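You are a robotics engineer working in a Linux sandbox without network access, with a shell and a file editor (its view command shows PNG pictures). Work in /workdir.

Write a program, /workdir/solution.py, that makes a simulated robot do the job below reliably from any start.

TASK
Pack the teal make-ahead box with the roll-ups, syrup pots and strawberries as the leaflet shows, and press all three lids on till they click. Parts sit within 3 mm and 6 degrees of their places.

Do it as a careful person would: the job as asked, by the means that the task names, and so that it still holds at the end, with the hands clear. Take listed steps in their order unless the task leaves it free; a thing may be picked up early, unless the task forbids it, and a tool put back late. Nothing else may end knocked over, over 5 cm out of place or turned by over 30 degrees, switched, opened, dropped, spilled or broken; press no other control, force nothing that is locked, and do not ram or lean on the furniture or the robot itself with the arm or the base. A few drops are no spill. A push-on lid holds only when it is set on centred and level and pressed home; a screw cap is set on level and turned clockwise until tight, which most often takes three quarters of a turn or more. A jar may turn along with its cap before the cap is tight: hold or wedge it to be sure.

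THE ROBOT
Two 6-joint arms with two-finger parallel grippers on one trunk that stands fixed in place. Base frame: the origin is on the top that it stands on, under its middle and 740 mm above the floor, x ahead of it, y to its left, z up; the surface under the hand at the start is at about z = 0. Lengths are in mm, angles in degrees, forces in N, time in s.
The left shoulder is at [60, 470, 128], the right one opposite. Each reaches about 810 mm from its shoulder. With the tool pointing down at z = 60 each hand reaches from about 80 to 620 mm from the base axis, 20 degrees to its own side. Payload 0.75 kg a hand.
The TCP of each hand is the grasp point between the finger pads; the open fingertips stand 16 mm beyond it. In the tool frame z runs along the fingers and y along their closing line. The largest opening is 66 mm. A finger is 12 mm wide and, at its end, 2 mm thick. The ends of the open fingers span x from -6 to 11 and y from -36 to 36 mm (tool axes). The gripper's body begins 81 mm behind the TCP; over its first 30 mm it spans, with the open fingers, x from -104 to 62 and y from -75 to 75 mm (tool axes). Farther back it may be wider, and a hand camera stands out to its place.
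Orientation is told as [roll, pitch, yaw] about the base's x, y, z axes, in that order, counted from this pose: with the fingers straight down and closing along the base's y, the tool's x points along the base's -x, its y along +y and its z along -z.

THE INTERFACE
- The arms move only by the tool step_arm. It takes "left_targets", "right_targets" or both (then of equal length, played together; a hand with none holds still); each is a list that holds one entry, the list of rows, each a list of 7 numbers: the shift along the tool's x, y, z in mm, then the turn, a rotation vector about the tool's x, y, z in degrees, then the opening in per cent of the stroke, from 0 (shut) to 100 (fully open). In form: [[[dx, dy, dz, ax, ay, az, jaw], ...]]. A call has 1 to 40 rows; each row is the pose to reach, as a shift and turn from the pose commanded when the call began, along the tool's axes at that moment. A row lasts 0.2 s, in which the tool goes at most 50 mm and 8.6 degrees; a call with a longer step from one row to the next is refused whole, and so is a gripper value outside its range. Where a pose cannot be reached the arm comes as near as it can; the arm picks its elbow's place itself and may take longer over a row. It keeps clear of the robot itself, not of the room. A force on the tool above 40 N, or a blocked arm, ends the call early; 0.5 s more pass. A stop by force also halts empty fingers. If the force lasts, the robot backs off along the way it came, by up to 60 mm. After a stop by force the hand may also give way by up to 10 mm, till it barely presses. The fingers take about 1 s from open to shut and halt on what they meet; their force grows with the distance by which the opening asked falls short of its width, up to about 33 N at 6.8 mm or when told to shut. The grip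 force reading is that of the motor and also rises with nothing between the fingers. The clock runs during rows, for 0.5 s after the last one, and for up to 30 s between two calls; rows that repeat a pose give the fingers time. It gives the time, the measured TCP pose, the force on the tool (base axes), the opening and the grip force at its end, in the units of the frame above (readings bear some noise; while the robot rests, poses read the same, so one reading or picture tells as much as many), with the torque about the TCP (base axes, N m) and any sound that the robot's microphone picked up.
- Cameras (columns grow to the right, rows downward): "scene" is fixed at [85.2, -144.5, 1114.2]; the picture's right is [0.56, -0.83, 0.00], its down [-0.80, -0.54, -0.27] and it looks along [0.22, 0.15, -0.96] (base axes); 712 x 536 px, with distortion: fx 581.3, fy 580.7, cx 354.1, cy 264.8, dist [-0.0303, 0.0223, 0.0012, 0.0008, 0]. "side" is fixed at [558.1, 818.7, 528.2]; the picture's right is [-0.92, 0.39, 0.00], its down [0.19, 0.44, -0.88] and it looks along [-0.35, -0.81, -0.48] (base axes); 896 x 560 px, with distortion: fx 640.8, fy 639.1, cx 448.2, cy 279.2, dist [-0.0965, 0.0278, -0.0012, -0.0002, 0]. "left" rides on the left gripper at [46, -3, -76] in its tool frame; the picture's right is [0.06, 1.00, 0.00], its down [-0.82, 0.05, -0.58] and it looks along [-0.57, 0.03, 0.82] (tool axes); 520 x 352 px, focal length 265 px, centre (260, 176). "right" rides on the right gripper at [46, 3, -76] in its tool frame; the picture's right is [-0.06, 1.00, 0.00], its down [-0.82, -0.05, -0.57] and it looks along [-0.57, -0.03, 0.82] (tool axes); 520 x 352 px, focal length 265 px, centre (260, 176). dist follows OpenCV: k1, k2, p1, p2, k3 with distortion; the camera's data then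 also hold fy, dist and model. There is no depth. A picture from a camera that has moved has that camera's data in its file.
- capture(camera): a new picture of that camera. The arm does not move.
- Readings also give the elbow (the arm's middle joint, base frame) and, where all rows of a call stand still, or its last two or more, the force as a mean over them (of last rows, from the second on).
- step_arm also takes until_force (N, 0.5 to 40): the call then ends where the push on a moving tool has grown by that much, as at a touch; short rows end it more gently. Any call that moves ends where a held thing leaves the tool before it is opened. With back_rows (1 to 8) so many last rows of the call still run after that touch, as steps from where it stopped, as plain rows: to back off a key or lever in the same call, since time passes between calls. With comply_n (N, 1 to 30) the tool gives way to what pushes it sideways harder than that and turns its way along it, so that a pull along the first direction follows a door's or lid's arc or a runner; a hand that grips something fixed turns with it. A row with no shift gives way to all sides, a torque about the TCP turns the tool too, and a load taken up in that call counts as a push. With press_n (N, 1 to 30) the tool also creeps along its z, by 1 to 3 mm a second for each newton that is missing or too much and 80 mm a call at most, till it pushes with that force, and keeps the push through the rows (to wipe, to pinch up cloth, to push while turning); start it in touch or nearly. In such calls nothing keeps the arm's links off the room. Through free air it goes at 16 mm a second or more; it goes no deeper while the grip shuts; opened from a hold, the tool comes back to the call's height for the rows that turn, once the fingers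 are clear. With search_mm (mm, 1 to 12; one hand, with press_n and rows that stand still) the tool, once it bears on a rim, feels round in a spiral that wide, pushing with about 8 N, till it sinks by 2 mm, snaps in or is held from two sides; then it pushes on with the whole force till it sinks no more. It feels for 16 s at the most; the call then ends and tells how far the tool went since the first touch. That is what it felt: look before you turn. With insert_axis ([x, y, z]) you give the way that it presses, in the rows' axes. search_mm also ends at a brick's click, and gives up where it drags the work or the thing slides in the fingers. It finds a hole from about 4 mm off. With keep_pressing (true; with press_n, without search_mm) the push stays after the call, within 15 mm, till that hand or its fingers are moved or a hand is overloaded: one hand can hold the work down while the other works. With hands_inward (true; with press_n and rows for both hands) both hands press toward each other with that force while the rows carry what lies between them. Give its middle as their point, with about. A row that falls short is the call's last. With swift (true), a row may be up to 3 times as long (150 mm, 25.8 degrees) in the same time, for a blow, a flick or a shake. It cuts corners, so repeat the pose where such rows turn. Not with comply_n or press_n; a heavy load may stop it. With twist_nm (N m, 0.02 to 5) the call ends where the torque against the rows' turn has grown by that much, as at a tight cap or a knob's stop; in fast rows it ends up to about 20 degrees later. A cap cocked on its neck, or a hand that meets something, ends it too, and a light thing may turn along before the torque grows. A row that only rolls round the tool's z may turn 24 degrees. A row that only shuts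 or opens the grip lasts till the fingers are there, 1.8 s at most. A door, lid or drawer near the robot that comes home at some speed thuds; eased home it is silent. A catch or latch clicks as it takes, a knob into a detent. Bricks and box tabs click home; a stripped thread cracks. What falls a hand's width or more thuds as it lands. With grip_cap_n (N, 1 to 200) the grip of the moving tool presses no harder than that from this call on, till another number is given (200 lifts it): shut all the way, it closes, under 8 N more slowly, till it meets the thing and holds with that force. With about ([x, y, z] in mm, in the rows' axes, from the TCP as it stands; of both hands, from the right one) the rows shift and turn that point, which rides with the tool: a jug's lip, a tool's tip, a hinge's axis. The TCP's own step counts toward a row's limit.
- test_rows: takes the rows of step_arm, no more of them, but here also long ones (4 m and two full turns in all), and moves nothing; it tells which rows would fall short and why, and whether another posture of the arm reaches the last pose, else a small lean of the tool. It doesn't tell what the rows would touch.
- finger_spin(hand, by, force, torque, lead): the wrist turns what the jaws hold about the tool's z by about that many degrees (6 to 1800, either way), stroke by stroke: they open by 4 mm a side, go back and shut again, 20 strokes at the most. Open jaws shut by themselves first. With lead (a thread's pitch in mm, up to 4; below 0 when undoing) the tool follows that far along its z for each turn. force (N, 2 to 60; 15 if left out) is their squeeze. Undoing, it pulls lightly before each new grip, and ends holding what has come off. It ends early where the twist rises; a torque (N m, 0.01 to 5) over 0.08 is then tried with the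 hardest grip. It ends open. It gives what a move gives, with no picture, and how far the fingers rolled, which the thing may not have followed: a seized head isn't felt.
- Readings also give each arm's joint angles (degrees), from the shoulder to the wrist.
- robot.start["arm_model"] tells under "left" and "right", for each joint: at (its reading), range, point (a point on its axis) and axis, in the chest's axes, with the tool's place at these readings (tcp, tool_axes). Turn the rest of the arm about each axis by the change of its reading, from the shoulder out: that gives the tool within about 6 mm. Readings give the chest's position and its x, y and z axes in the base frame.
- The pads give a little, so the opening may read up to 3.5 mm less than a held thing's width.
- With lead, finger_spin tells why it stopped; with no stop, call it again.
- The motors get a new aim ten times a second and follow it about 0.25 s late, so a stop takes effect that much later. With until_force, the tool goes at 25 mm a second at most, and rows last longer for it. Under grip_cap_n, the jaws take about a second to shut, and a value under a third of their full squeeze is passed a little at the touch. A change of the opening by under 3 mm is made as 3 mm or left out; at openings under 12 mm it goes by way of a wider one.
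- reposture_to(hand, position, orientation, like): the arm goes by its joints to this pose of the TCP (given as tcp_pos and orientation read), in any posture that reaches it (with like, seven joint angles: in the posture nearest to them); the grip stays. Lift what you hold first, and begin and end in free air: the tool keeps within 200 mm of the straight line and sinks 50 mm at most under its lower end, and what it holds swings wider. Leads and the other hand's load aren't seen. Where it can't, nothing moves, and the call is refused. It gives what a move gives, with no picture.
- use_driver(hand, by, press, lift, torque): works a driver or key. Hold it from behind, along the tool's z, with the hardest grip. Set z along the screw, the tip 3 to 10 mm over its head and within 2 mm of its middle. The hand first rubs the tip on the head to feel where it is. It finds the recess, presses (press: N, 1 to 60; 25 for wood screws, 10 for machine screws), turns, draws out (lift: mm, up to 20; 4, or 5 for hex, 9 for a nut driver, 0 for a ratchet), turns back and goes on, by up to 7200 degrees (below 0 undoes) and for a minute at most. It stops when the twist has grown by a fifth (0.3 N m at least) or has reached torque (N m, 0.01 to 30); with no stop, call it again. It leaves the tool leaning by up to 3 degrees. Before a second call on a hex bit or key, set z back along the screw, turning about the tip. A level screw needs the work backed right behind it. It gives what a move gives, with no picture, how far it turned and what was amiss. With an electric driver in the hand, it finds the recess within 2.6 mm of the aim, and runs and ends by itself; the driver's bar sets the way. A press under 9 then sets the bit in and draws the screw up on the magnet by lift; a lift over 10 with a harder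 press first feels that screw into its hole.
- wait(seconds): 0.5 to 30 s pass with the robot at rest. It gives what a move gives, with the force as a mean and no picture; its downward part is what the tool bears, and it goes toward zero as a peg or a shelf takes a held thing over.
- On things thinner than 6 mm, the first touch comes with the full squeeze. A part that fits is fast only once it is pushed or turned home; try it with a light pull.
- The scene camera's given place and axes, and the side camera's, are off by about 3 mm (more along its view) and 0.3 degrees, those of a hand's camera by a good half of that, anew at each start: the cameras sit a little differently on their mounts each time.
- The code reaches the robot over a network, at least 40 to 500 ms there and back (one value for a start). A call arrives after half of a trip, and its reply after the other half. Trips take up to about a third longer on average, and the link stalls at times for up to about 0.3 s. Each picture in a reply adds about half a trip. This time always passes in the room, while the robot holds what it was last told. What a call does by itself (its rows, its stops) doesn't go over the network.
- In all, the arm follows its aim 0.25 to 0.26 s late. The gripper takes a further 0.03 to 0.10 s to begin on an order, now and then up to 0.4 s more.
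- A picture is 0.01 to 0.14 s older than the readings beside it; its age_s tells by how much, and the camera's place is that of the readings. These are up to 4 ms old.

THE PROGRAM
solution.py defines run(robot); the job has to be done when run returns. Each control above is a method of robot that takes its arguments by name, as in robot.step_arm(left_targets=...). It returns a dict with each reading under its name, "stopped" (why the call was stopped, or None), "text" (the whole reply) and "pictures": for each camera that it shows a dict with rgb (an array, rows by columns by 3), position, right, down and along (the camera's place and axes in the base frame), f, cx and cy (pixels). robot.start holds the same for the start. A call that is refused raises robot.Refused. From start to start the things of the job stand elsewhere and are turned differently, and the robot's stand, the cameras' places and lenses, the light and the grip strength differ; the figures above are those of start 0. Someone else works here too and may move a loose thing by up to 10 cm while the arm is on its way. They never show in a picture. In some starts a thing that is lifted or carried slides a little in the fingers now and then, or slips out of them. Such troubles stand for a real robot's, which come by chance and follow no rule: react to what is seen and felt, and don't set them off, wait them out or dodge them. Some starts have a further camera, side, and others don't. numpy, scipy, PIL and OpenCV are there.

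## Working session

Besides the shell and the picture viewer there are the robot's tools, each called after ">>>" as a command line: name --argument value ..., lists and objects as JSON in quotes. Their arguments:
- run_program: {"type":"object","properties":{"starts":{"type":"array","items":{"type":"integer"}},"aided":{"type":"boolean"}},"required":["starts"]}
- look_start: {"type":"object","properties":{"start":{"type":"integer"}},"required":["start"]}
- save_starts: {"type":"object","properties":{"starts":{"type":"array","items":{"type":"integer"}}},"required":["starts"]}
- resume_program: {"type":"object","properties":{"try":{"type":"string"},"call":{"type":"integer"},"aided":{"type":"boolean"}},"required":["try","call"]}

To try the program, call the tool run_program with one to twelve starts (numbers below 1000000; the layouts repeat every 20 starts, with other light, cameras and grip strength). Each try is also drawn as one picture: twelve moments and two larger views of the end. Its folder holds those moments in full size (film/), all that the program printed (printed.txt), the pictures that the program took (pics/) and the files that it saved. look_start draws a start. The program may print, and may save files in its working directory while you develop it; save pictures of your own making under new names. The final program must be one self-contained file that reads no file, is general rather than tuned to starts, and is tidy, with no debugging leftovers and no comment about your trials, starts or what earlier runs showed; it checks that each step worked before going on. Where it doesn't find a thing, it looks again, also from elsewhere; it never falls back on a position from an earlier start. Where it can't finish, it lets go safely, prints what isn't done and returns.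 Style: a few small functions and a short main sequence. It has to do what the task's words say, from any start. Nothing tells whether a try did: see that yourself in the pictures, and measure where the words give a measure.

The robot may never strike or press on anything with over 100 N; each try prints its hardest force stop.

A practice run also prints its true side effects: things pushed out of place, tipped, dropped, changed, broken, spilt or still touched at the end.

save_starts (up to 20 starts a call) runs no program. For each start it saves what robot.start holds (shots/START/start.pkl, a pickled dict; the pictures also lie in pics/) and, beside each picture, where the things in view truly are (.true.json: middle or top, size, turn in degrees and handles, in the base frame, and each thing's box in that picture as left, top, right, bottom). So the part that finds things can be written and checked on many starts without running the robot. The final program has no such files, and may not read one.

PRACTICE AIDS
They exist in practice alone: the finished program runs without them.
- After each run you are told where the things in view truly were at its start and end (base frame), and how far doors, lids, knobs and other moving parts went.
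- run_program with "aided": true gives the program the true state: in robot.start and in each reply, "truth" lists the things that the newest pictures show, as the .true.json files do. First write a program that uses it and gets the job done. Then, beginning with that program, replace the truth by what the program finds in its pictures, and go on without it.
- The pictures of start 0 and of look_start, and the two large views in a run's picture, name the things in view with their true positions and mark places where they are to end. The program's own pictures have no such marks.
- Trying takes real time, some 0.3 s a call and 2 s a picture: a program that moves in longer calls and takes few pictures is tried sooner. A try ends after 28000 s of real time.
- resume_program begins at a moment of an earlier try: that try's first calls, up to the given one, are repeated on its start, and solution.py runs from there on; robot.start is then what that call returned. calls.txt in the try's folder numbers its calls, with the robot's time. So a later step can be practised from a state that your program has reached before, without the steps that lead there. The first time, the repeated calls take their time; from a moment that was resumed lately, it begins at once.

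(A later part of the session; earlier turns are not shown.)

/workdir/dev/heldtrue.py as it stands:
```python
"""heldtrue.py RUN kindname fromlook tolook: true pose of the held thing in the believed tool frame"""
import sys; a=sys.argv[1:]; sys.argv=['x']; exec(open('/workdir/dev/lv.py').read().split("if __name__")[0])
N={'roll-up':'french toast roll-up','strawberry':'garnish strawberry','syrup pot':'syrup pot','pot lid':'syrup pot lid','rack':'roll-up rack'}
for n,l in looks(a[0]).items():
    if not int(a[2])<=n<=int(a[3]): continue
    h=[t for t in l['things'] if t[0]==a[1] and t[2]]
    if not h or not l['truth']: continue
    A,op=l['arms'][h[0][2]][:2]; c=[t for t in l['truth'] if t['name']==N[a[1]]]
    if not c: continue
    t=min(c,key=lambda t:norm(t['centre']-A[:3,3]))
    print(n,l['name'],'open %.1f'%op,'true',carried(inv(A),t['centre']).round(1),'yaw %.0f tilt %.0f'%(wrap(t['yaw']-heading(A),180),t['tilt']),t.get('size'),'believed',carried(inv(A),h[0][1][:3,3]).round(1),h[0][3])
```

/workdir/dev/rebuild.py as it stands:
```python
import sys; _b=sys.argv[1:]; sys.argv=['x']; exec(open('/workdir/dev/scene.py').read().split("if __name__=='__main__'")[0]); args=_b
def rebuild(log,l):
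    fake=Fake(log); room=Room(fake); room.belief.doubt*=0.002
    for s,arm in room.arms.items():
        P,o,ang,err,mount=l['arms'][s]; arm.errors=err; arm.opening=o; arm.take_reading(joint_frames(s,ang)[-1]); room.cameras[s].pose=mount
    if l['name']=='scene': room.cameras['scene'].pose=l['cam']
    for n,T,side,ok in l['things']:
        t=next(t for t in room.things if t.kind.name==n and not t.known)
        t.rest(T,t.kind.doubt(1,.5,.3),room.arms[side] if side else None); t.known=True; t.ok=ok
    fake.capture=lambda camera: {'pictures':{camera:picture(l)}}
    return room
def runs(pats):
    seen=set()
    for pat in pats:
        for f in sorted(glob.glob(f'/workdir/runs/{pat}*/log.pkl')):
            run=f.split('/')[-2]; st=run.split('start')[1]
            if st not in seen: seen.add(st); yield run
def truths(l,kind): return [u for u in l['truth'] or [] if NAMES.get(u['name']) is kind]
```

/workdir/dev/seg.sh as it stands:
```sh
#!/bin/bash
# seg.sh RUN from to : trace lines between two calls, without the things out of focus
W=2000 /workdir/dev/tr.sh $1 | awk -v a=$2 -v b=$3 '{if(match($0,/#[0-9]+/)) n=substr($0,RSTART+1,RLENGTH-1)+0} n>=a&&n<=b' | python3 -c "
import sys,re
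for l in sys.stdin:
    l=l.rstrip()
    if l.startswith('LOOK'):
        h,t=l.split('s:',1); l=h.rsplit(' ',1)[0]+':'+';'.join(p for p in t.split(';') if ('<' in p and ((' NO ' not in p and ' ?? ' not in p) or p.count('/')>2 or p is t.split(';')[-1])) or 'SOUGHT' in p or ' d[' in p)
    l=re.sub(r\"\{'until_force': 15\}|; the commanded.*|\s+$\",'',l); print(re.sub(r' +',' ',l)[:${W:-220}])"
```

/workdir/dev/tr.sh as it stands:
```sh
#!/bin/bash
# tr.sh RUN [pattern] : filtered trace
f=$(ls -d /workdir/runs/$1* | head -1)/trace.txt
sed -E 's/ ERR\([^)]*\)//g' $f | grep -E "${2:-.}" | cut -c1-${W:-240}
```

```bash
cd /workdir && W=200 dev/seg.sh 032_start60 528 680 | head -190
```

```text
 #528 t=1020 r (221.9 -226.2 210.5 | -69.9 tilt 32.0) o65.7 F[2.0, 2.2, -0.3] g0.0 miss [-0.3 -0.5 -1.1]
 #529 t=1025 l (295.1 261.1 139.3 | 0.8 tilt 0.1) o65.5 F[2.0, -1.1, 0.7] g0.0 miss [ 0.1 -0.3 0.3]
LOOK 204 #530 left: strawberry <0.97/0.97/0 0.97/0.97/0>
 #531 t=1027 l (260.3 261.6 96.9 | 0.3 tilt 0.3) o65.5 F[1.5, -2.7, 0.3] g0.0 miss [0.4 0.7 0.9]
LOOK 205 #532 left: strawberry <0.97/0.97/0 0.97/0.97/0>
CHECK strawberry False offset [313.74 1.13 88.99] tries 0 rel [112.2 293. 1.1 0.1 0. -89. ]
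-- grasp strawberry left
 #533 t=1030 l (259.6 261.6 97.1 | 0.8 tilt 0.2) o58.5 F[0.3, -1.3, -0.1] g0.0
 #534 t=1032 l (260.2 261.3 59.3 | 0.6 tilt 0.3) o58.5 F[-0.1, -0.2, 1.0] g0.1 miss [0.3 0.3 0.3]
LOOK 206 #535 left: strawberry <0.94/0.94/1 0.94/0.94/0>
 #536 t=1036 l (259.3 261.1 28.4 | 0.2 tilt 0.1) o58.5 F[0.8, -1.2, 1.1] g0.0 miss [-0.6 0.2 -0.4]
 #537 t=1038 l (259.1 260.8 28.0 | 0.5 tilt 0.2) o41.0 F[0.6, 0.6, 0.7] g4.0 {'grip_cap_n': 5}
 #538 t=1040 l (258.6 260.8 43.0 | 0.5 tilt 0.3) o29.9 F[0.5, -0.3, -1.6] g0.1 stopped in row 4 (left hand): the held thing left the tool
PRINT Setback: stopped in row 4 (left hand): the held thing left the tool
-- recover
 #539 t=1042 l (258.5 261.0 43.4 | 0.5 tilt 0.2) o23.3 F[-1.0, 1.9, 2.2] g3.8
 #540 t=1043 l (258.6 261.0 43.4 | 0.5 tilt 0.1) o32.2 F[-0.4, 0.7, 0.3] g0.0
 #541 t=1045 l (260.8 261.2 107.3 | 0.8 tilt 1.0) o32.2 F[0.7, 0.7, -2.5] g0.1
 #542 t=1048 l (265.6 259.3 177.0 | 1.1 tilt 1.0) o32.2 F[-0.7, 0.8, -2.2] g0.0
 #543 t=1052 l (239.8 362.2 218.6 | 104.2 tilt 7.3) o66.0 F[2.0, -1.2, 0.7] g0.0 miss [-0.2 0.2 0.3]
LOOK 207 #544 left: strawberry d[-0.2 -0. -0. 0. 0. 1.7]; SOUGHT strawberry (260.8 257.0 5.8 | -87.6 tilt 0.0)
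 #545 t=1059 l (165.4 219.0 214.0 | -156.4 tilt 7.0) o66.0 F[-0.5, 2.3, -1.4] g0.1 miss [ 0.8 0.3 -0.1]
LOOK 208 #546 left: strawberry d[ 0.5 -1.3 -0. -0. -0. 0.4]; SOUGHT strawberry (260.2 256.4 5.8 | -85.1 tilt 0.0)
-- approach strawberry left
 #547 t=1069 l (293.1 259.8 138.6 | 4.9 tilt 0.2) o66.0 F[-1.0, 0.4, 2.0] g0.1 miss [ 1. 0.7 -1.1]
LOOK 209 #548 left: strawberry <0.97/0.97/1 0.99/0.99/0>
 #549 t=1071 l (257.9 256.2 97.8 | 3.9 tilt 0.4) o66.0 F[1.7, -1.5, 0.1] g0.1 miss [ 0.1 -0.1 1.8]
LOOK 210 #550 left: strawberry <0.98/0.98/1 0.98/0.98/0>
CHECK strawberry False offset [308.99 1.71 85.89] tries 0 rel [110.3 288.6 1.7 0. 0. -85.9]
-- grasp strawberry left
 #551 t=1074 l (257.9 256.0 97.7 | 3.9 tilt 0.5) o60.1 F[1.7, -1.4, 0.2] g0.2
 #552 t=1076 l (257.4 255.7 59.5 | 3.7 tilt 0.2) o60.1 F[-0.2, 0.2, 1.9] g0.0 miss [-0.6 -0.7 -0.1]
LOOK 211 #553 left: strawberry <0.94/0.94/0 0.93/0.93/0>
 #554 t=1080 l (258.7 255.9 29.8 | 3.5 tilt 0.1) o60.1 F[0.8, -0.5, 1.9] g0.1 miss [ 0.7 -0.4 0.3]
 #555 t=1082 l (258.6 257.1 28.0 | 3.1 tilt 0.2) o40.4 F[0.4, -1.3, 0.4] g5.0 {'grip_cap_n': 5}
 #556 t=1084 l (259.1 257.2 44.6 | 3.1 tilt 0.1) o29.0 F[0.1, 0.3, -2.5] g0.1 stopped in row 4 (left hand): the held thing left the tool
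PRINT Setback: stopped in row 4 (left hand): the held thing left the tool
-- recover
 #557 t=1086 l (259.7 257.6 45.1 | 3.0 tilt 0.1) o20.2 F[-0.2, 0.5, 2.1] g4.3
 #558 t=1087 l (259.3 257.3 45.1 | 3.0 tilt 0.2) o29.1 F[0.4, -0.1, -0.4] g0.1
 #559 t=1089 l (262.2 257.0 108.8 | 3.2 tilt 1.0) o29.1 F[0.2, 0.0, -1.3] g0.0
 #560 t=1092 l (265.5 255.8 178.9 | 3.5 tilt 1.1) o29.1 F[0.3, -1.0, -1.4] g0.1
 #561 t=1096 l (240.0 358.8 217.9 | 104.0 tilt 7.3) o66.0 F[2.1, 0.1, 1.2] g0.1 miss [-0.7 -0.2 -0.4]
LOOK 212 #562 left: strawberry d[-0.3 0.1 -0. 0. 0. 2.4]; SOUGHT strawberry (259.6 253.1 5.8 | -83.8 tilt 0.0)
 #563 t=1103 l (163.7 216.2 213.4 | -157.0 tilt 7.0) o66.0 F[-0.3, 1.8, -1.7] g0.0 miss [ 0.8 0.2 -0.7]
LOOK 213 #564 left: SOUGHT strawberry (259.3 252.4 5.8 | -80.7 tilt 0.0)
-- approach strawberry left
 #565 t=1112 l (291.3 257.4 139.3 | 9.2 tilt 0.1) o66.0 F[-0.2, 0.0, 1.0] g0.1 miss [ 0.4 -0.2 -0.4]
LOOK 214 #566 left: strawberry <0.95/0.95/1 0.95/0.95/0>
 #567 t=1115 l (257.6 251.6 96.4 | 8.6 tilt 0.2) o66.0 F[1.4, -1.2, 0.4] g0.1 miss [ 0.7 -0.2 0.4]
LOOK 215 #568 left: strawberry <0.99/0.99/0 0.98/0.98/0>
CHECK strawberry False offset [304.8 1.71 81.43] tries 0 rel [109.4 284.5 1.7 0. 0. -81.4]
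-- grasp strawberry left
 #569 t=1117 l (257.2 251.9 96.1 | 8.6 tilt 0.3) o60.1 F[2.0, -1.5, 0.4] g0.0
 #570 t=1120 l (256.8 252.0 60.0 | 8.0 tilt 0.3) o60.1 F[-0.2, -1.0, 1.4] g0.0 miss [-0.3 -0. 0.4]
LOOK 216 #571 left: strawberry <0.94/0.94/0 0.96/0.96/0>
 #572 t=1123 l (256.3 251.9 30.0 | 7.8 tilt 0.4) o60.1 F[-0.1, 0.4, 1.7] g0.0 miss [-0.7 -0. 0.6]
 #573 t=1126 l (256.2 252.1 29.3 | 8.2 tilt 0.3) o40.0 F[0.8, -0.1, 3.9] g3.8 {'grip_cap_n': 5}
 #574 t=1128 l (255.4 251.7 48.4 | 8.3 tilt 0.5) o29.2 F[0.2, -0.6, -1.9] g0.0 stopped in row 5 (left hand): the held thing left the tool
PRINT Setback: stopped in row 5 (left hand): the held thing left the tool
-- recover
 #575 t=1129 l (255.8 251.1 49.1 | 8.3 tilt 0.4) o8.7 F[-0.4, -0.1, 2.4] g2.2
 #576 t=1130 l (256.2 251.1 49.5 | 8.4 tilt 0.3) o17.7 F[0.1, 0.6, 3.4] g0.6
 #577 t=1133 l (257.6 251.2 112.8 | 8.6 tilt 1.2) o17.6 F[-1.1, 0.4, -1.4] g0.0
 #578 t=1137 l (241.7 354.3 218.1 | 102.6 tilt 6.9) o66.0 F[0.1, -0.1, -1.8] g0.1 miss [ 1.6 1.1 -0.2]
LOOK 217 #579 left: strawberry d[ 2.7 -0.3 0. -0. -0. -5.3]; SOUGHT strawberry (263.1 246.1 5.8 | -82.3 tilt 0.0)
 #580 t=1143 l (167.0 209.4 214.2 | -158.0 tilt 7.4) o66.0 F[-0.2, 2.1, -2.1] g0.0 miss [ 0.8 -0.3 0.1]
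LOOK 218 #581 left: strawberry d[-0.1 -0.7 -0. 0. -0. -2.6]; SOUGHT strawberry (263.3 244.6 5.8 | -67.5 tilt 0.0)
-- approach strawberry left
 #582 t=1153 l (292.9 256.6 139.2 | 22.9 tilt 0.1) o66.0 F[-0.6, -0.2, 1.2] g0.1 miss [ 0.1 -0.2 -0.5]
LOOK 219 #583 left: strawberry <0.70/0.70/4 0.85/0.85/2> d[ 0.5 0.6 0. -0. -0. -13.2]
 #584 t=1155 l (261.0 243.8 96.7 | 9.1 tilt 0.2) o66.0 F[-0.5, -1.0, 0.7] g0.1 miss [-0. -0.1 0.7]
LOOK 220 #585 left: strawberry <0.88/0.88/1 0.89/0.89/0>
CHECK strawberry False offset [298.73 1.88 80.38] tries 0 rel [113.5 276.3 1.9 -0. -0. -80.4]
-- grasp strawberry left
 #586 t=1158 l (260.8 243.9 95.8 | 9.1 tilt 0.1) o60.3 F[1.1, -0.7, 1.6] g0.0
 #587 t=1160 l (260.6 243.5 60.0 | 9.3 tilt 0.1) o60.3 F[-0.4, 0.0, 0.7] g0.0 miss [-0.4 -0.2 0.2]
LOOK 221 #588 left: strawberry <0.85/0.85/1 0.89/0.89/0>
 #589 t=1163 l (261.5 244.7 29.8 | 8.6 tilt 0.2) o60.3 F[-0.4, -0.5, 1.0] g0.0 miss [0.5 1.1 0.2]
 #590 t=1166 l (261.0 245.4 28.2 | 8.6 tilt 0.2) o40.6 F[1.0, 0.2, 2.4] g4.8 {'grip_cap_n': 5}
 #591 t=1168 l (262.0 246.4 53.3 | 8.6 tilt 0.3) o40.6 F[-0.2, 0.4, -2.8] g4.7 miss [1. 1. 0.1]
LOOK 222 #592 left: strawberry <0.74/0.74/7 0.82/0.82/3> d[-0.1 1.3 -0.8 -0.4 -0.1 -0.7]
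-- insert strawberry left
-- carry strawberry left
 #593 t=1172 l (260.7 247.2 124.1 | 8.9 tilt 0.4) o40.6 F[0.6, -0.4, -2.2] g5.0 miss [ 0.8 1.4 -0.4]
 #594 t=1177 l (149.9 -35.5 125.0 | 90.4 tilt 0.3) o40.6 F[-1.3, 5.1, -1.3] g4.7 miss [0.9 0.2 0.5]
LOOK 223 #595 left: box <0.97/0.84/2 0.97/0.85/0>; strawberry <0.87/0.87/2 0.91/0.91/1>
LOOK 224 #596 right: box <0.92/0.84/0 0.92/0.85/0>; strawberry NO <0.26/0.26/0 0.50/0.50/1 0.48/0.48/1>
 #597 t=1183 l (148.9 -35.5 50.6 | 90.9 tilt 0.6) o40.6 F[0.4, -0.9, 1.3] g5.0 miss [-0.4 0.6 0.6]
 #598 t=1184 l (149.1 -36.6 40.1 | 90.9 tilt 0.5) o40.6 F[-0.1, -1.0, 1.2] g4.6 miss [-0.2 -0.6 0.1]
LOOK 225 #599 left: box <1.00/0.95/1 1.00/0.95/0>; strawberry <0.89/0.89/0 0.94/0.94/1>
LOOK 226 #600 right: box <0.92/0.84/0 0.92/0.84/0>; strawberry NO <0.23/0.23/0 0.48/0.48/0 0.50/0.50/1>
 #601 t=1188 l (149.9 -36.1 37.0 | 91.0 tilt 0.7) o40.6 F[-0.2, -0.5, 0.5] g4.8 miss [ 0.5 0.1 -0.9] OFF [ 0.5 10.2 0.1]
 #602 t=1190 l (149.7 -36.3 30.0 | 91.3 tilt 0.7) o40.6 F[1.1, -0.8, 0.8] g4.7 miss [ 0.4 -0.1 -0.1]
LOOK 227 #603 left: box <1.00/0.92/1 1.00/0.93/1>; strawberry <0.94/0.94/0 0.93/0.93/0>
LOOK 228 #604 right: box <0.92/0.83/0 0.92/0.84/0>; strawberry NO <0.21/0.21/0 0.46/0.46/0 0.48/0.48/0> OFF [1.4 3.3 0.3]
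 #605 t=1194 l (149.9 -35.2 29.0 | 91.2 tilt 0.9) o40.6 F[0.6, -1.7, 0.4] g3.9 miss [ 0.4 1. -1. ]
 #606 t=1195 l (148.8 -35.5 28.8 | 91.0 tilt 1.0) o40.6 F[-0.8, 3.5, -0.5] g4.8 miss [-0.7 0.7 -1.2]
 #607 t=1196 l (149.0 -36.5 31.1 | 91.0 tilt 1.2) o40.6 F[-0.7, 3.7, -0.6] g4.9 miss [-0.5 -0.3 1.1]
-- let_go strawberry box left
 #608 t=1198 l (151.4 -36.9 31.0 | 91.2 tilt 1.0) o46.5 F[-0.4, 0.2, 0.7] g0.1
 #609 t=1201 l (153.2 -37.7 96.0 | 91.3 tilt 0.8) o46.5 F[0.1, 0.2, -1.4] g0.1 miss [ 1.1 -0.1 0.1]
-- approach strawberry right
 #610 t=1204 l (223.7 160.4 211.8 | 69.7 tilt 32.1) o65.7 F[1.9, -1.8, 0.2] g0.1 miss [ 1.3 -1.1 -0.4]
 #611 t=1207 r (149.6 -63.5 135.6 | -90.3 tilt 0.6) o65.7 F[0.1, -2.8, -0.2] g0.1 miss [-1.2 0.7 -2.3]
LOOK 229 #612 right: box <0.93/0.89/2 0.93/0.90/3>; strawberry <0.56/0.56/3 0.90/0.90/2> d[-3. -1.3 0.1 0. -0.2 12.5]
 #613 t=1210 r (149.3 -31.7 95.3 | -77.8 tilt 0.1) o65.7 F[-1.3, -2.5, 0.7] g0.0 miss [ 2.1 -1.4 -0.7]
LOOK 230 #614 right: box <0.95/0.88/4 0.94/0.89/2>; strawberry <0.92/0.92/1 0.92/0.92/1>
LOOK 231 #615 left: box <0.97/0.88/2 0.95/0.89/0>
CHECK strawberry False offset [ 2.48 0.21 12.14] tries 1 rel [-1.3 -2.1 0.1 -0. -0.4 12.1] TRUE in box (38.0 -49.0 4.3 | 100.0 tilt 0.0) 18
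-- shift strawberry right
-- grasp strawberry right
 #616 t=1214 r (149.3 -29.9 95.5 | -77.5 tilt 0.3) o47.8 F[-1.2, -1.9, 1.0] g0.1
 #617 t=1217 r (147.9 -31.8 57.9 | -78.0 tilt 0.2) o47.8 F[0.4, 0.8, 1.5] g0.0 miss [ 0.9 -1.4 0. ]
LOOK 232 #618 right: strawberry <0.86/0.86/2 0.88/0.88/1>
 #619 t=1220 r (150.9 -29.4 33.6 | -78.1 tilt 0.4) o47.5 F[2.4, 0.9, 6.0] g0.0 miss [3.9 1.2 2.6]
PRINT Setback: the fingers do not get round the strawberry
-- recover
 #620 t=1223 r (145.4 -32.3 85.0 | -77.5 tilt 2.0) o47.8 F[0.2, 1.1, -1.7] g0.1
 #621 t=1225 r (146.1 -28.2 154.6 | -77.5 tilt 2.1) o47.8 F[-0.1, 0.5, -2.0] g0.1
-- approach strawberry right
 #622 t=1227 r (158.4 -85.8 131.4 | -77.7 tilt 9.7) o65.8 F[0.3, 3.8, 0.6] g0.0 miss [-0.5 -0.5 -0.7]
LOOK 233 #623 right: box <0.96/0.92/2 0.97/0.89/1>; strawberry <0.68/0.68/1 0.97/0.97/1> d[ 1.6 0. 0.1 -0. -0.1 5.9]
 #624 t=1230 r (152.4 -43.4 96.2 | -71.8 tilt 10.1) o65.8 F[-0.7, -2.7, 0.0] g0.2 miss [-0.2 0.2 -0.1]
LOOK 234 #625 right: box <1.00/0.94/1 0.99/0.94/0>; strawberry <0.94/0.94/2 0.95/0.95/1> d[-0.2 -0. 0.1 -0. -0.1 -1.4]
LOOK 235 #626 left: box <0.96/0.86/2 0.94/0.88/1>
CHECK strawberry False offset [ 1.85 0.5 17.04] tries 2 rel [ 0.1 -1.8 0.2 -0.1 -0.9 17. ] TRUE in box (37.0 -48.0 4.3 | 101.0 tilt 0.0) 18
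-- shift strawberry right
-- grasp strawberry right
 #627 t=1234 r (152.4 -42.1 96.5 | -71.8 tilt 10.2) o48.1 F[-0.6, -3.0, 0.3] g0.1
 #628 t=1237 r (149.7 -37.1 58.3 | -73.5 tilt 10.1) o48.1 F[0.0, 0.7, 1.0] g0.1 miss [-0.3 -0.3 0.1]
LOOK 236 #629 right: strawberry <0.88/0.88/3 0.91/0.91/2> d[ 0. -0.3 0.1 -0. -0.2 1.2]
 #630 t=1240 r (149.1 -33.5 32.7 | -72.0 tilt 10.0) o47.8 F[0.6, 0.1, 1.7] g0.0 miss [ 0.3 -0.9 1.2]
 #631 t=1242 r (148.9 -33.3 32.0 | -72.1 tilt 9.9) o40.6 F[-0.5, -0.1, 3.8] g3.8 {'grip_cap_n': 5}
 #632 t=1244 r (150.2 -30.5 34.8 | -90.4 tilt 9.9) o40.6 F[0.1, 4.5, -1.5] g3.7 miss [ 1.4 -0.3 -0.4]
LOOK 237 #633 right: box <0.88/0.89/0 0.88/0.89/0>; strawberry <0.68/0.68/1 0.75/0.75/0>
LOOK 238 #634 left: box <0.96/0.88/1 0.94/0.89/1>; strawberry <0.72/0.72/0 0.73/0.73/0>
 #635 t=1248 r (150.1 -30.8 34.9 | -90.4 tilt 10.1) o40.6 F[1.1, 2.4, -1.0] g3.7 miss [1.3 0. 0.3]
 #636 t=1249 r (149.3 -31.0 34.8 | -90.9 tilt 10.0) o40.6 F[0.5, 3.7, -0.6] g2.8 miss [ 0.5 -0.2 0.2]
-- let_go strawberry box right
 #637 t=1250 r (149.4 -31.1 34.9 | -90.9 tilt 10.2) o46.5 F[1.1, 3.6, -0.5] g0.0
 #638 t=1253 r (147.7 -41.8 94.9 | -90.7 tilt 10.1) o46.5 F[0.2, -0.4, -1.5] g0.1 miss [-1.5 0.3 -1.4]
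-- approach strawberry right
 #639 t=1255 r (149.5 -63.0 137.9 | -90.8 tilt 0.2) o65.5 F[-0.7, -2.7, -0.8] g0.1 miss [ 0.5 -0.1 -0. ]
LOOK 239 #640 right: box <0.95/0.88/1 0.96/0.89/2>; strawberry <0.82/0.82/1 0.81/0.81/0>
 #641 t=1258 r (149.2 -26.6 97.0 | -90.9 tilt 0.2) o65.5 F[-0.4, -3.4, 0.1] g0.1 miss [-0.1 -0.2 1. ]
LOOK 240 #642 right: box <0.86/0.87/3 0.90/0.89/1>; strawberry <0.88/0.88/1 0.91/0.91/1> d[ 0. -0.3 0.1 -0. -0. -1.4]
LOOK 241 #643 left: box <0.96/0.88/1 0.94/0.89/0>
CHECK strawberry True offset [1.72 0.18 2.21] tries 3 rel [ 0.6 1.6 0.2 -0.2 -0.1 -2.2] TRUE in box (34.0 -47.0 4.3 | 81.0 tilt 0.0) 18
 #644 t=1265 r (248.7 -490.1 248.0 | -130.0 tilt 0.2) o65.5 F[0.5, -0.7, -1.1] g0.0 miss [-1.3 -0.1 -2. ]
 #645 t=1268 l (187.3 44.7 178.1 | 106.3 tilt 2.9) o65.7 F[-0.1, 3.4, -0.5] g0.0 miss [-0.6 2.2 0.5]
LOOK 242 #646 left: box <0.84/0.77/2 0.90/0.80/0>; rack <0.91/0.88/0 0.91/0.88/0>; roll-up <0.69/0.69/1 0.70/0.70/0>; roll-up <0.77/0.77/3 0.89/0.89/5>; roll-up <0.60/0.60/1 0.58/0.58/0>; roll-up <0.7
 #647 t=1274 l (249.4 488.2 248.0 | 129.9 tilt 0.2) o65.7 F[1.1, -0.6, 0.3] g0.1 miss [-0.6 -1.8 -2. ]
 #648 t=1278 r (185.8 -34.7 176.3 | -105.7 tilt 2.9) o65.5 F[-1.6, -3.9, -2.0] g0.0 miss [-1.7 -0.6 -1.7]
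LOOK 243 #649 right: box <0.85/0.78/3 0.91/0.82/1>; rack <0.80/0.78/2 0.81/0.78/1>; roll-up <0.66/0.66/0 0.64/0.65/0>; roll-up <0.64/0.64/1 0.65/0.66/1>; roll-up ?? <0.45/0.47/1 0.57/0.57/1>; roll-up 
CHECK strawberry False offset [ 1.68 0.59 11.11] tries 3 rel [ 1.2 1.1 0.5 -0.2 -0.3 -11.1] TRUE in box (34.0 -47.0 4.3 | 81.0 tilt 0.0) 18
-- fill strawberry
-- approach strawberry right
 #650 t=1284 l (222.6 161.8 212.1 | 70.1 tilt 31.8) o65.7 F[-1.3, 1.4, -0.5] g0.1 miss [ 0.3 0.2 -0.1]
 #651 t=1286 r (144.5 -61.5 137.1 | -102.0 tilt 0.2) o65.5 F[0.9, 3.5, 0.7] g0.1 miss [ 0.7 0. -1.2]
LOOK 244 #652 right: box <0.95/0.89/3 0.95/0.90/1>; strawberry <0.75/0.75/1 0.87/0.87/1> d[-0. -0. 0. -0. -0.1 1.5]
 #653 t=1289 r (151.0 -27.8 96.4 | -100.0 tilt 0.1) o65.5 F[-0.4, -3.1, 0.3] g0.1 miss [ 0.4 -0.5 0.4]
LOOK 245 #654 right: box <0.82/0.84/3 0.85/0.87/1>; strawberry <0.84/0.84/1 0.86/0.86/1>
LOOK 246 #655 left: box <0.94/0.84/1 0.94/0.87/1>
CHECK strawberry False offset [1.6 0.69 8.94] tries 3 rel [ 1.2 1.1 0.5 -0.3 -0.6 -8.9] TRUE in box (34.0 -47.0 4.3 | 81.0 tilt 0.0) 18
-- shift strawberry right
-- grasp strawberry right
 #656 t=1294 r (151.4 -26.9 96.5 | -99.6 tilt 0.1) o46.5 F[-0.2, -2.7, -0.5] g0.0
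 #657 t=1296 r (151.6 -27.9 60.6 | -99.3 tilt 0.3) o46.5 F[0.4, 1.2, 1.8] g0.1 miss [ 1.1 -0.5 2.3]
LOOK 247 #658 right: strawberry <0.78/0.78/1 0.81/0.81/1>
 #659 t=1300 r (150.9 -27.2 33.7 | -98.7 tilt 0.2) o46.5 F[-0.3, 0.4, 1.1] g0.0 miss [0.4 0.3 2.3]
 #660 t=1301 r (150.6 -27.4 33.1 | -98.3 tilt 0.2) o40.7 F[-0.2, -0.8, 2.3] g2.9 {'grip_cap_n': 5}
 #661 t=1303 r (149.7 -28.1 38.6 | -92.2 tilt 0.3) o30.7 F[-0.4, -0.4, 1.0] g5.0 stopped in row 4 (right hand): the held thing left the tool
PRINT Setback: stopped in row 4 (right hand): the held thing left the tool
-- recover
 #662 t=1305 r (149.7 -28.1 38.8 | -92.2 tilt 0.3) o30.6 F[0.4, 0.1, 0.8] g4.2
 #663 t=1306 r (149.7 -28.1 38.8 | -92.2 tilt 0.3) o39.6 F[-0.3, -0.1, 0.0] g0.0
 #664 t=1308 r (149.3 -29.9 96.3 | -92.1 tilt 1.1) o39.6 F[-0.2, 0.2, -2.4] g0.2
 #665 t=1311 r (150.0 -25.6 167.0 | -92.2 tilt 1.0) o39.6 F[0.3, 0.5, -2.7] g0.1
 #666 t=1313 r (132.2 -134.8 220.6 | -101.6 tilt 6.4) o65.7 F[-0.2, 3.0, 1.5] g0.0 miss [ 1.1 -0.3 2.3]
LOOK 248 #667 right: strawberry d[ 0.2 0.1 0. -0. -0. -2.5]; SOUGHT strawberry (152.1 -34.0 4.0 | -6.6 tilt 0.0)
 #668 t=1319 r (203.5 -125.3 214.1 | -62.1 tilt 6.9) o65.7 F[-0.8, -1.9, -1.1] g0.1 miss [-0.3 0.3 1.7]
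LOOK 249 #669 right: strawberry d[-0.1 0.9 -0.9 -0.3 0.4 -3.6]; SOUGHT strawberry (153.8 -40.4 14.4 | 1.6 tilt 6.8)
-- approach strawberry right
 #670 t=1327 r (154.8 -73.4 150.2 | -88.4 tilt 0.2) o65.7 F[-0.1, -3.4, -0.5] g0.0 miss [ 0.1 -1.1 1.6]
LOOK 250 #671 right: box <0.92/0.90/4 0.92/0.90/3>; strawberry <0.87/0.87/3 0.82/0.82/1> d[-1.2 3.9 -5.8 0.2 -2.1 -3.1]
 #672 t=1330 r (151.8 -34.1 95.9 | -91.2 tilt 0.1) o65.7 F[-0.3, -3.2, -0.6] g0.1 miss [-0.2 -0.3 -0.1]
LOOK 251 #673 right: box <0.87/0.88/2 0.89/0.89/1>; strawberry <0.91/0.91/2 0.89/0.89/0> d[-0.2 0.7 -1.6 -1.7 -0.7 -0.8]
LOOK 252 #674 left: box <0.97/0.90/1 0.94/0.88/0>; strawberry d[ 0.2 0.9 -1.6 0.5 -1.2 -0.9]
CHECK strawberry False offset [5.14 1.58 2.87] tries 4 rel [ 3. -4.2 1.2 -5.3 1.2 -2.6] TRUE in box (39.0 -43.0 4.3 | 83.0 tilt 0.0) 0
```

```bash
cd /workdir && python3 dev/lv.py 032_start60 206,216,221,222,225,227 3 1.3 raw; python3 dev/heldtrue.py 032_start60 strawberry 180 240; grep -c "left the tool" runs/03[0-2]*/trace.txt runs/02[6-9]*/trace.txt | grep -v ":0"
```

```text
194 left open 40.6 true [-4.1 -0.1  6.9] yaw 89 tilt 1 [43.0, 33.0, 32.0] believed [ 4.8 -0.2 23.4] True
195 left open 40.6 true [ 4.9 -9.4  6.8] yaw 90 tilt 1 [43.0, 33.0, 32.0] believed [ 5.2 -0.2 22.6] True
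196 right open 40.6 true [ 4.9 -9.4  6.7] yaw 90 tilt 1 [43.0, 33.0, 32.0] believed [ 5.  -0.2 23.1] True
197 left open 40.6 true [ 6.1 -9.3  7.1] yaw 89 tilt 2 [43.0, 33.0, 32.0] believed [ 5.1 -0.2 23. ] True
198 right open 40.6 true [ 6.1 -9.3  7.1] yaw 89 tilt 2 [43.0, 33.0, 32.0] believed [ 5.1 -0.2 23. ] True
199 left open 40.6 true [ 5.5 -9.   6.9] yaw 90 tilt 2 [43.0, 33.0, 32.0] believed [ 5.1 -0.3 22.9] True
200 right open 40.6 true [ 5.5 -9.   6.9] yaw 90 tilt 2 [43.0, 33.0, 32.0] believed [ 5.1 -0.3 23. ] True
222 left open 40.6 true [-5.4 -3.1  6.6] yaw -82 tilt 18 [43.0, 33.0, 32.0] believed [ 4.2 -0.1 23. ] True
223 left open 40.6 true [  5.1 -10.9   7.7] yaw -81 tilt 17 [43.0, 33.0, 32.0] believed [ 4.3 -0.1 23. ] True
224 right open 40.6 true [  4.1 -10.9   7.7] yaw -81 tilt 17 [43.0, 33.0, 32.0] believed [ 4.3 -0.1 23. ] False
225 left open 40.6 true [  4.8 -10.8   7.7] yaw -82 tilt 17 [43.0, 33.0, 32.0] believed [ 4.4 -0.1 23. ] True
226 right open 40.6 true [  4.8 -10.8   7.7] yaw -82 tilt 17 [43.0, 33.0, 32.0] believed [ 4.4 -0.1 23. ] False
227 left open 40.6 true [  4.6 -11.2   7.2] yaw -82 tilt 17 [43.0, 33.0, 32.0] believed [ 4.4 -0.1 22.9] True
228 right open 40.6 true [  4.6 -11.2   8.2] yaw -82 tilt 17 [43.0, 33.0, 32.0] believed [ 4.4 -0.1 22.9] False
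237 right open 40.6 true [ 0.4  9.7 12.3] yaw 82 tilt 17 [43.0, 33.0, 32.0] believed [ 4.9  0.1 27.4] True
238 left open 40.6 true [ 0.4  9.8 12.3] yaw 82 tilt 17 [43.0, 33.0, 32.0] believed [ 4.8  0.1 27.6] True
runs/030_start60/trace.txt:4
runs/030_start65/trace.txt:4
runs/031_start60/trace.txt:2
runs/031_start65/trace.txt:2
runs/031_start69/trace.txt:4
runs/032_start60/trace.txt:8
runs/032_start73/trace.txt:4
runs/026_start14/trace.txt:4
runs/026_start16/trace.txt:2
runs/026_start5/trace.txt:2
runs/029_start55/trace.txt:2
```

View /workdir/w/s.png

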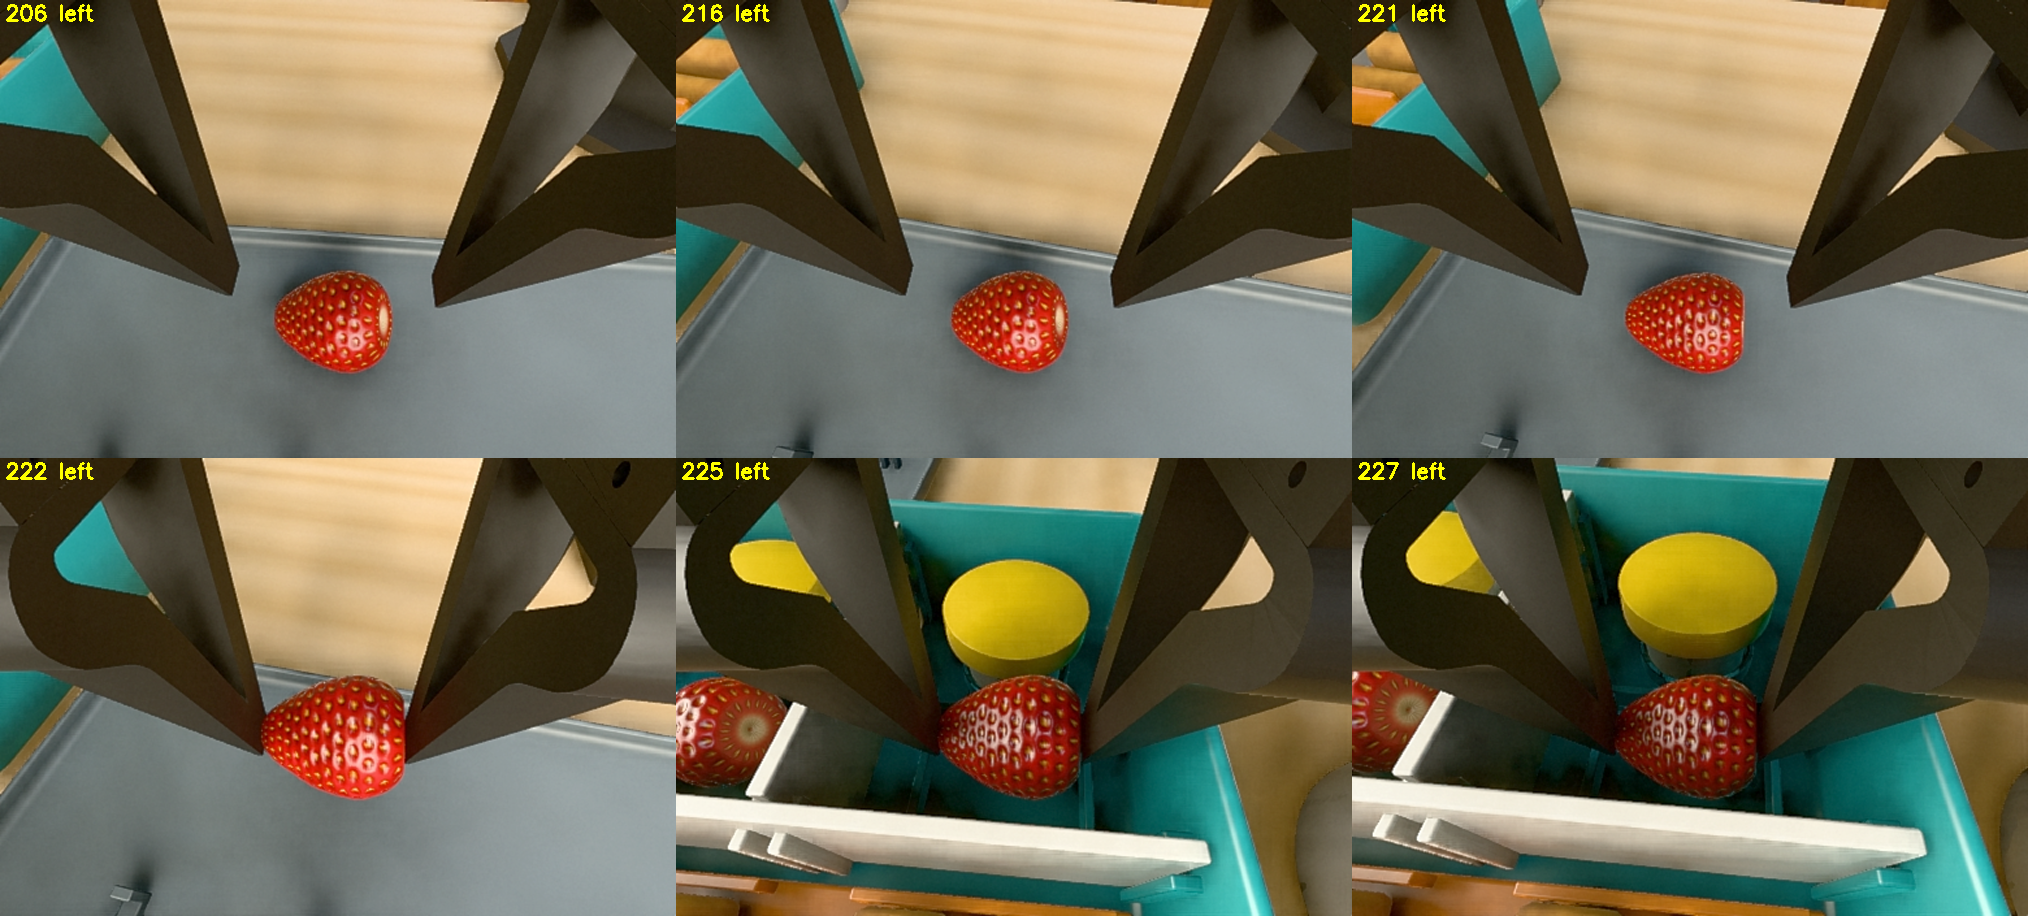

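```bash
cd /workdir && for f in runs/02[3-9]*/trace.txt runs/03[0-2]*/trace.txt; do awk -v f=$f '/^-- (grasp|carry|shift|let_go)/{last=$0} /#.*left the tool/{print f, last, prev; print "      ", $0} /^  #/{prev=$0}' $f; done | sed -E 's/runs.//; s/.trace.txt//; s/F\[[^]]*\]//; s/stopped in (row [0-9]+).*/\1/; s/miss.*//' | cut -c1-170; cat dev/berry.py | head -30
```

```text
024_start13 -- carry rack left   #138 t=215 l (411.3 373.6 62.9 | 89.8 tilt 0.4) o3.2  g29.7    
         #140 t=217 l (411.3 372.9 115.4 | 89.8 tilt 0.5) o0.0  g23.7  row 7
024_start13 -- let_go strawberry box left   #498 t=775 r (235.8 -30.0 29.1 | -88.7 tilt 0.1) o41.0  g3.3 {'grip_cap_n': 5}  
         #499 t=777 r (237.3 -28.4 51.5 | -88.6 tilt 0.5) o18.9  g0.1  row 4
024_start13 -- carry strawberry right   #525 t=815 r (236.1 -28.9 54.6 | -87.6 tilt 0.3) o40.5  g3.6    
         #527 t=818 r (236.1 -27.4 95.0 | -87.6 tilt 0.1) o21.2  g0.0  row 5
025_start14 -- carry rack left   #150 t=262 l (411.6 478.4 65.9 | 89.7 tilt 0.1) o3.1  g31.2    
         #152 t=264 l (412.8 478.7 101.1 | 89.7 tilt 0.2) o0.0  g23.5  row 5
025_start9 -- grasp syrup pot left   #324 t=521 l (259.9 435.7 42.0 | 150.1 tilt 0.2) o41.4  g6.4 {'grip_cap_n': 8}  
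         #325 t=523 l (260.3 435.5 67.8 | 150.2 tilt 0.3) o32.4  g0.0  row 6
026_start14 -- carry strawberry left   #587 t=1000 l (248.8 361.7 103.3 | -0.4 tilt 0.9) o40.6  g3.9    
         #588 t=1003 l (250.9 294.3 102.5 | 22.2 tilt 0.6) o12.2  g0.0  row 6
026_start14 -- carry box lid right   #635 t=1088 r (411.8 -213.4 60.1 | -90.0 tilt 13.7) o15.4  g30.9    
         #637 t=1090 r (411.1 -212.6 103.2 | -89.5 tilt 13.5) o0.0  g23.6  row 5
026_start16 -- carry strawberry left   #491 t=801 l (249.4 285.9 104.1 | -0.4 tilt 0.4) o40.3  g5.2    
         #492 t=805 l (292.8 88.2 104.5 | 77.1 tilt 0.5) o24.1  g0.1  row 15
026_start5 -- carry rack left   #139 t=216 l (404.3 376.2 114.5 | 89.9 tilt 0.3) o3.0  g32.6    
         #140 t=217 l (386.1 286.1 115.3 | 89.7 tilt 0.3) o0.0  g25.2  row 7
029_start55 -- grasp syrup pot left   #385 t=606 l (261.4 420.2 41.2 | 149.8 tilt 0.1) o41.5  g6.8 {'grip_cap_n': 8}  
         #386 t=608 l (263.0 420.2 66.3 | 149.9 tilt 0.4) o28.1  g0.0  row 6
030_start60 -- carry syrup pot left   #372 t=732 l (273.4 409.2 66.2 | 149.9 tilt 0.2) o39.5  g0.8    
         #374 t=734 l (274.4 408.5 68.9 | 149.8 tilt 0.1) o9.8  g0.0  row 1
030_start60 -- carry strawberry left   #529 t=1068 l (149.1 -38.0 103.0 | 90.6 tilt 0.4) o40.6  g5.5    
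         #532 t=1074 l (151.8 -36.4 52.9 | 90.8 tilt 0.2) o30.2  g0.0  row 10
030_start65 -- carry syrup pot left   #326 t=544 l (256.3 334.2 67.5 | 119.9 tilt 0.3) o41.3  g8.1    
         #328 t=547 l (257.9 334.4 118.5 | 119.9 tilt 0.3) o34.6  g0.0  row 7
030_start65 -- carry box lid right   #559 t=958 r (413.3 -314.6 61.5 | -89.9 tilt 14.2) o15.4  g33.2    
         #561 t=961 r (413.5 -314.7 112.5 | -90.2 tilt 14.1) o0.0  g25.5  row 6
031_start60 -- carry roll-up left   #283 t=519 l (242.3 72.8 102.5 | 92.2 tilt 10.3) o23.8  g5.9    
         #286 t=523 l (224.4 65.2 103.5 | 90.1 tilt 10.9) o0.0  g21.9  row 1
031_start65 -- carry box lid right   #535 t=840 r (195.9 -221.2 110.6 | -90.0 tilt 14.0) o15.4  g33.0    
         #538 t=845 r (202.1 -67.9 118.2 | -90.0 tilt 14.0) o0.0  g23.8  row 12
031_start69 -- carry rack left   #153 t=263 l (410.5 451.0 63.2 | 83.5 tilt 0.4) o3.2  g33.3    
         #155 t=266 l (409.4 452.2 112.7 | 83.6 tilt 0.5) o0.0  g24.3  row 7
031_start69 -- carry roll-up left   #300 t=493 l (218.6 137.4 102.7 | 91.4 tilt 11.0) o22.4  g1.9   
         #301 t=496 l (228.5 142.8 166.9 | 91.2 tilt 11.6) o0.0  g0.0  row 7
032_start60 -- grasp strawberry left   #537 t=1038 l (259.1 260.8 28.0 | 0.5 tilt 0.2) o41.0  g4.0 {'grip_cap_n': 5}  
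         #538 t=1040 l (258.6 260.8 43.0 | 0.5 tilt 0.3) o29.9  g0.1  row 4
032_start60 -- grasp strawberry left   #555 t=1082 l (258.6 257.1 28.0 | 3.1 tilt 0.2) o40.4  g5.0 {'grip_cap_n': 5}  
         #556 t=1084 l (259.1 257.2 44.6 | 3.1 tilt 0.1) o29.0  g0.1  row 4
032_start60 -- grasp strawberry left   #573 t=1126 l (256.2 252.1 29.3 | 8.2 tilt 0.3) o40.0  g3.8 {'grip_cap_n': 5}  
         #574 t=1128 l (255.4 251.7 48.4 | 8.3 tilt 0.5) o29.2  g0.0  row 5
032_start60 -- grasp strawberry right   #660 t=1301 r (150.6 -27.4 33.1 | -98.3 tilt 0.2) o40.7  g2.9 {'grip_cap_n': 5}  
         #661 t=1303 r (149.7 -28.1 38.6 | -92.2 tilt 0.3) o30.7  g5.0  row 4
032_start73 -- carry strawberry left   #494 t=932 l (254.1 184.0 124.6 | -179.0 tilt 0.6) o40.9  g4.6    
         #495 t=934 l (255.6 61.6 124.7 | -123.8 tilt 0.4) o28.2  g0.2  row 10
032_start73 -- grasp strawberry left   #564 t=1111 l (269.7 54.2 78.5 | 79.7 tilt 11.3) o33.8  g4.2    
         #566 t=1119 l (251.3 185.8 25.8 | 20.8 tilt 11.5) o29.1  g4.3  row 30
"""true berry poses in the box round each release"""
exec(open('/workdir/dev/rebuild.py').read())
np.set_printoptions(precision=1,suppress=True,linewidth=200)
for pat in args:
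  for f in sorted(glob.glob(f'/workdir/runs/{pat}*/log.pkl')):
    run=f.split('/')[-2]; log=loadlog(run); L=[l for l in log if l['kind']=='look' and l['name']!='scene']
    def tr(l,near):
        b=truths(l,BOX)
        if not b: return
        B=inv(level(*b[0]['centre'][:2],0,b[0]['yaw'])); u=truths(l,BERRY)
        if not u: return
        u=min(u,key=lambda u:norm(carried(B,u['centre'])[:2]-near)); p=carried(B,u['centre'])
        if norm(p[:2]-near)>20: return
        return '(%.0f %.0f z%.0f y%.0f t%d)'%(p[0]-36.6,p[1]-np.sign(p[1])*47,p[2]-20.3,wrap(u['yaw']-b[0]['yaw']-90),u['tilt'])
    for i,l in enumerate(L[:-4]):
        for t in l['things']:
            if t[2] and t[0]=='strawberry' and not any(s[0]==t[0] and s[2] for s in L[i+1]['things']):
                Bb=[t[1] for t in l['things'] if t[0]=='box']
                if not Bb: continue
                rel=inv(Bb[0])@t[1]; near=rel[:2,3]
                if norm(abs(near)-(37,47))>10: continue
                last=[x for x in (tr(m,near) for m in L[i+1:]) if x]
                if last: print(run,l['n'],t[2][0],'bel z%.1f'%(rel[2,3]-4),'lean',twist(level(yaw=-90)@rel)[3:5],'held',tr(l,near),'free',last[0],'end',last[-1] if last[-1]!=last[0] else '')
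```

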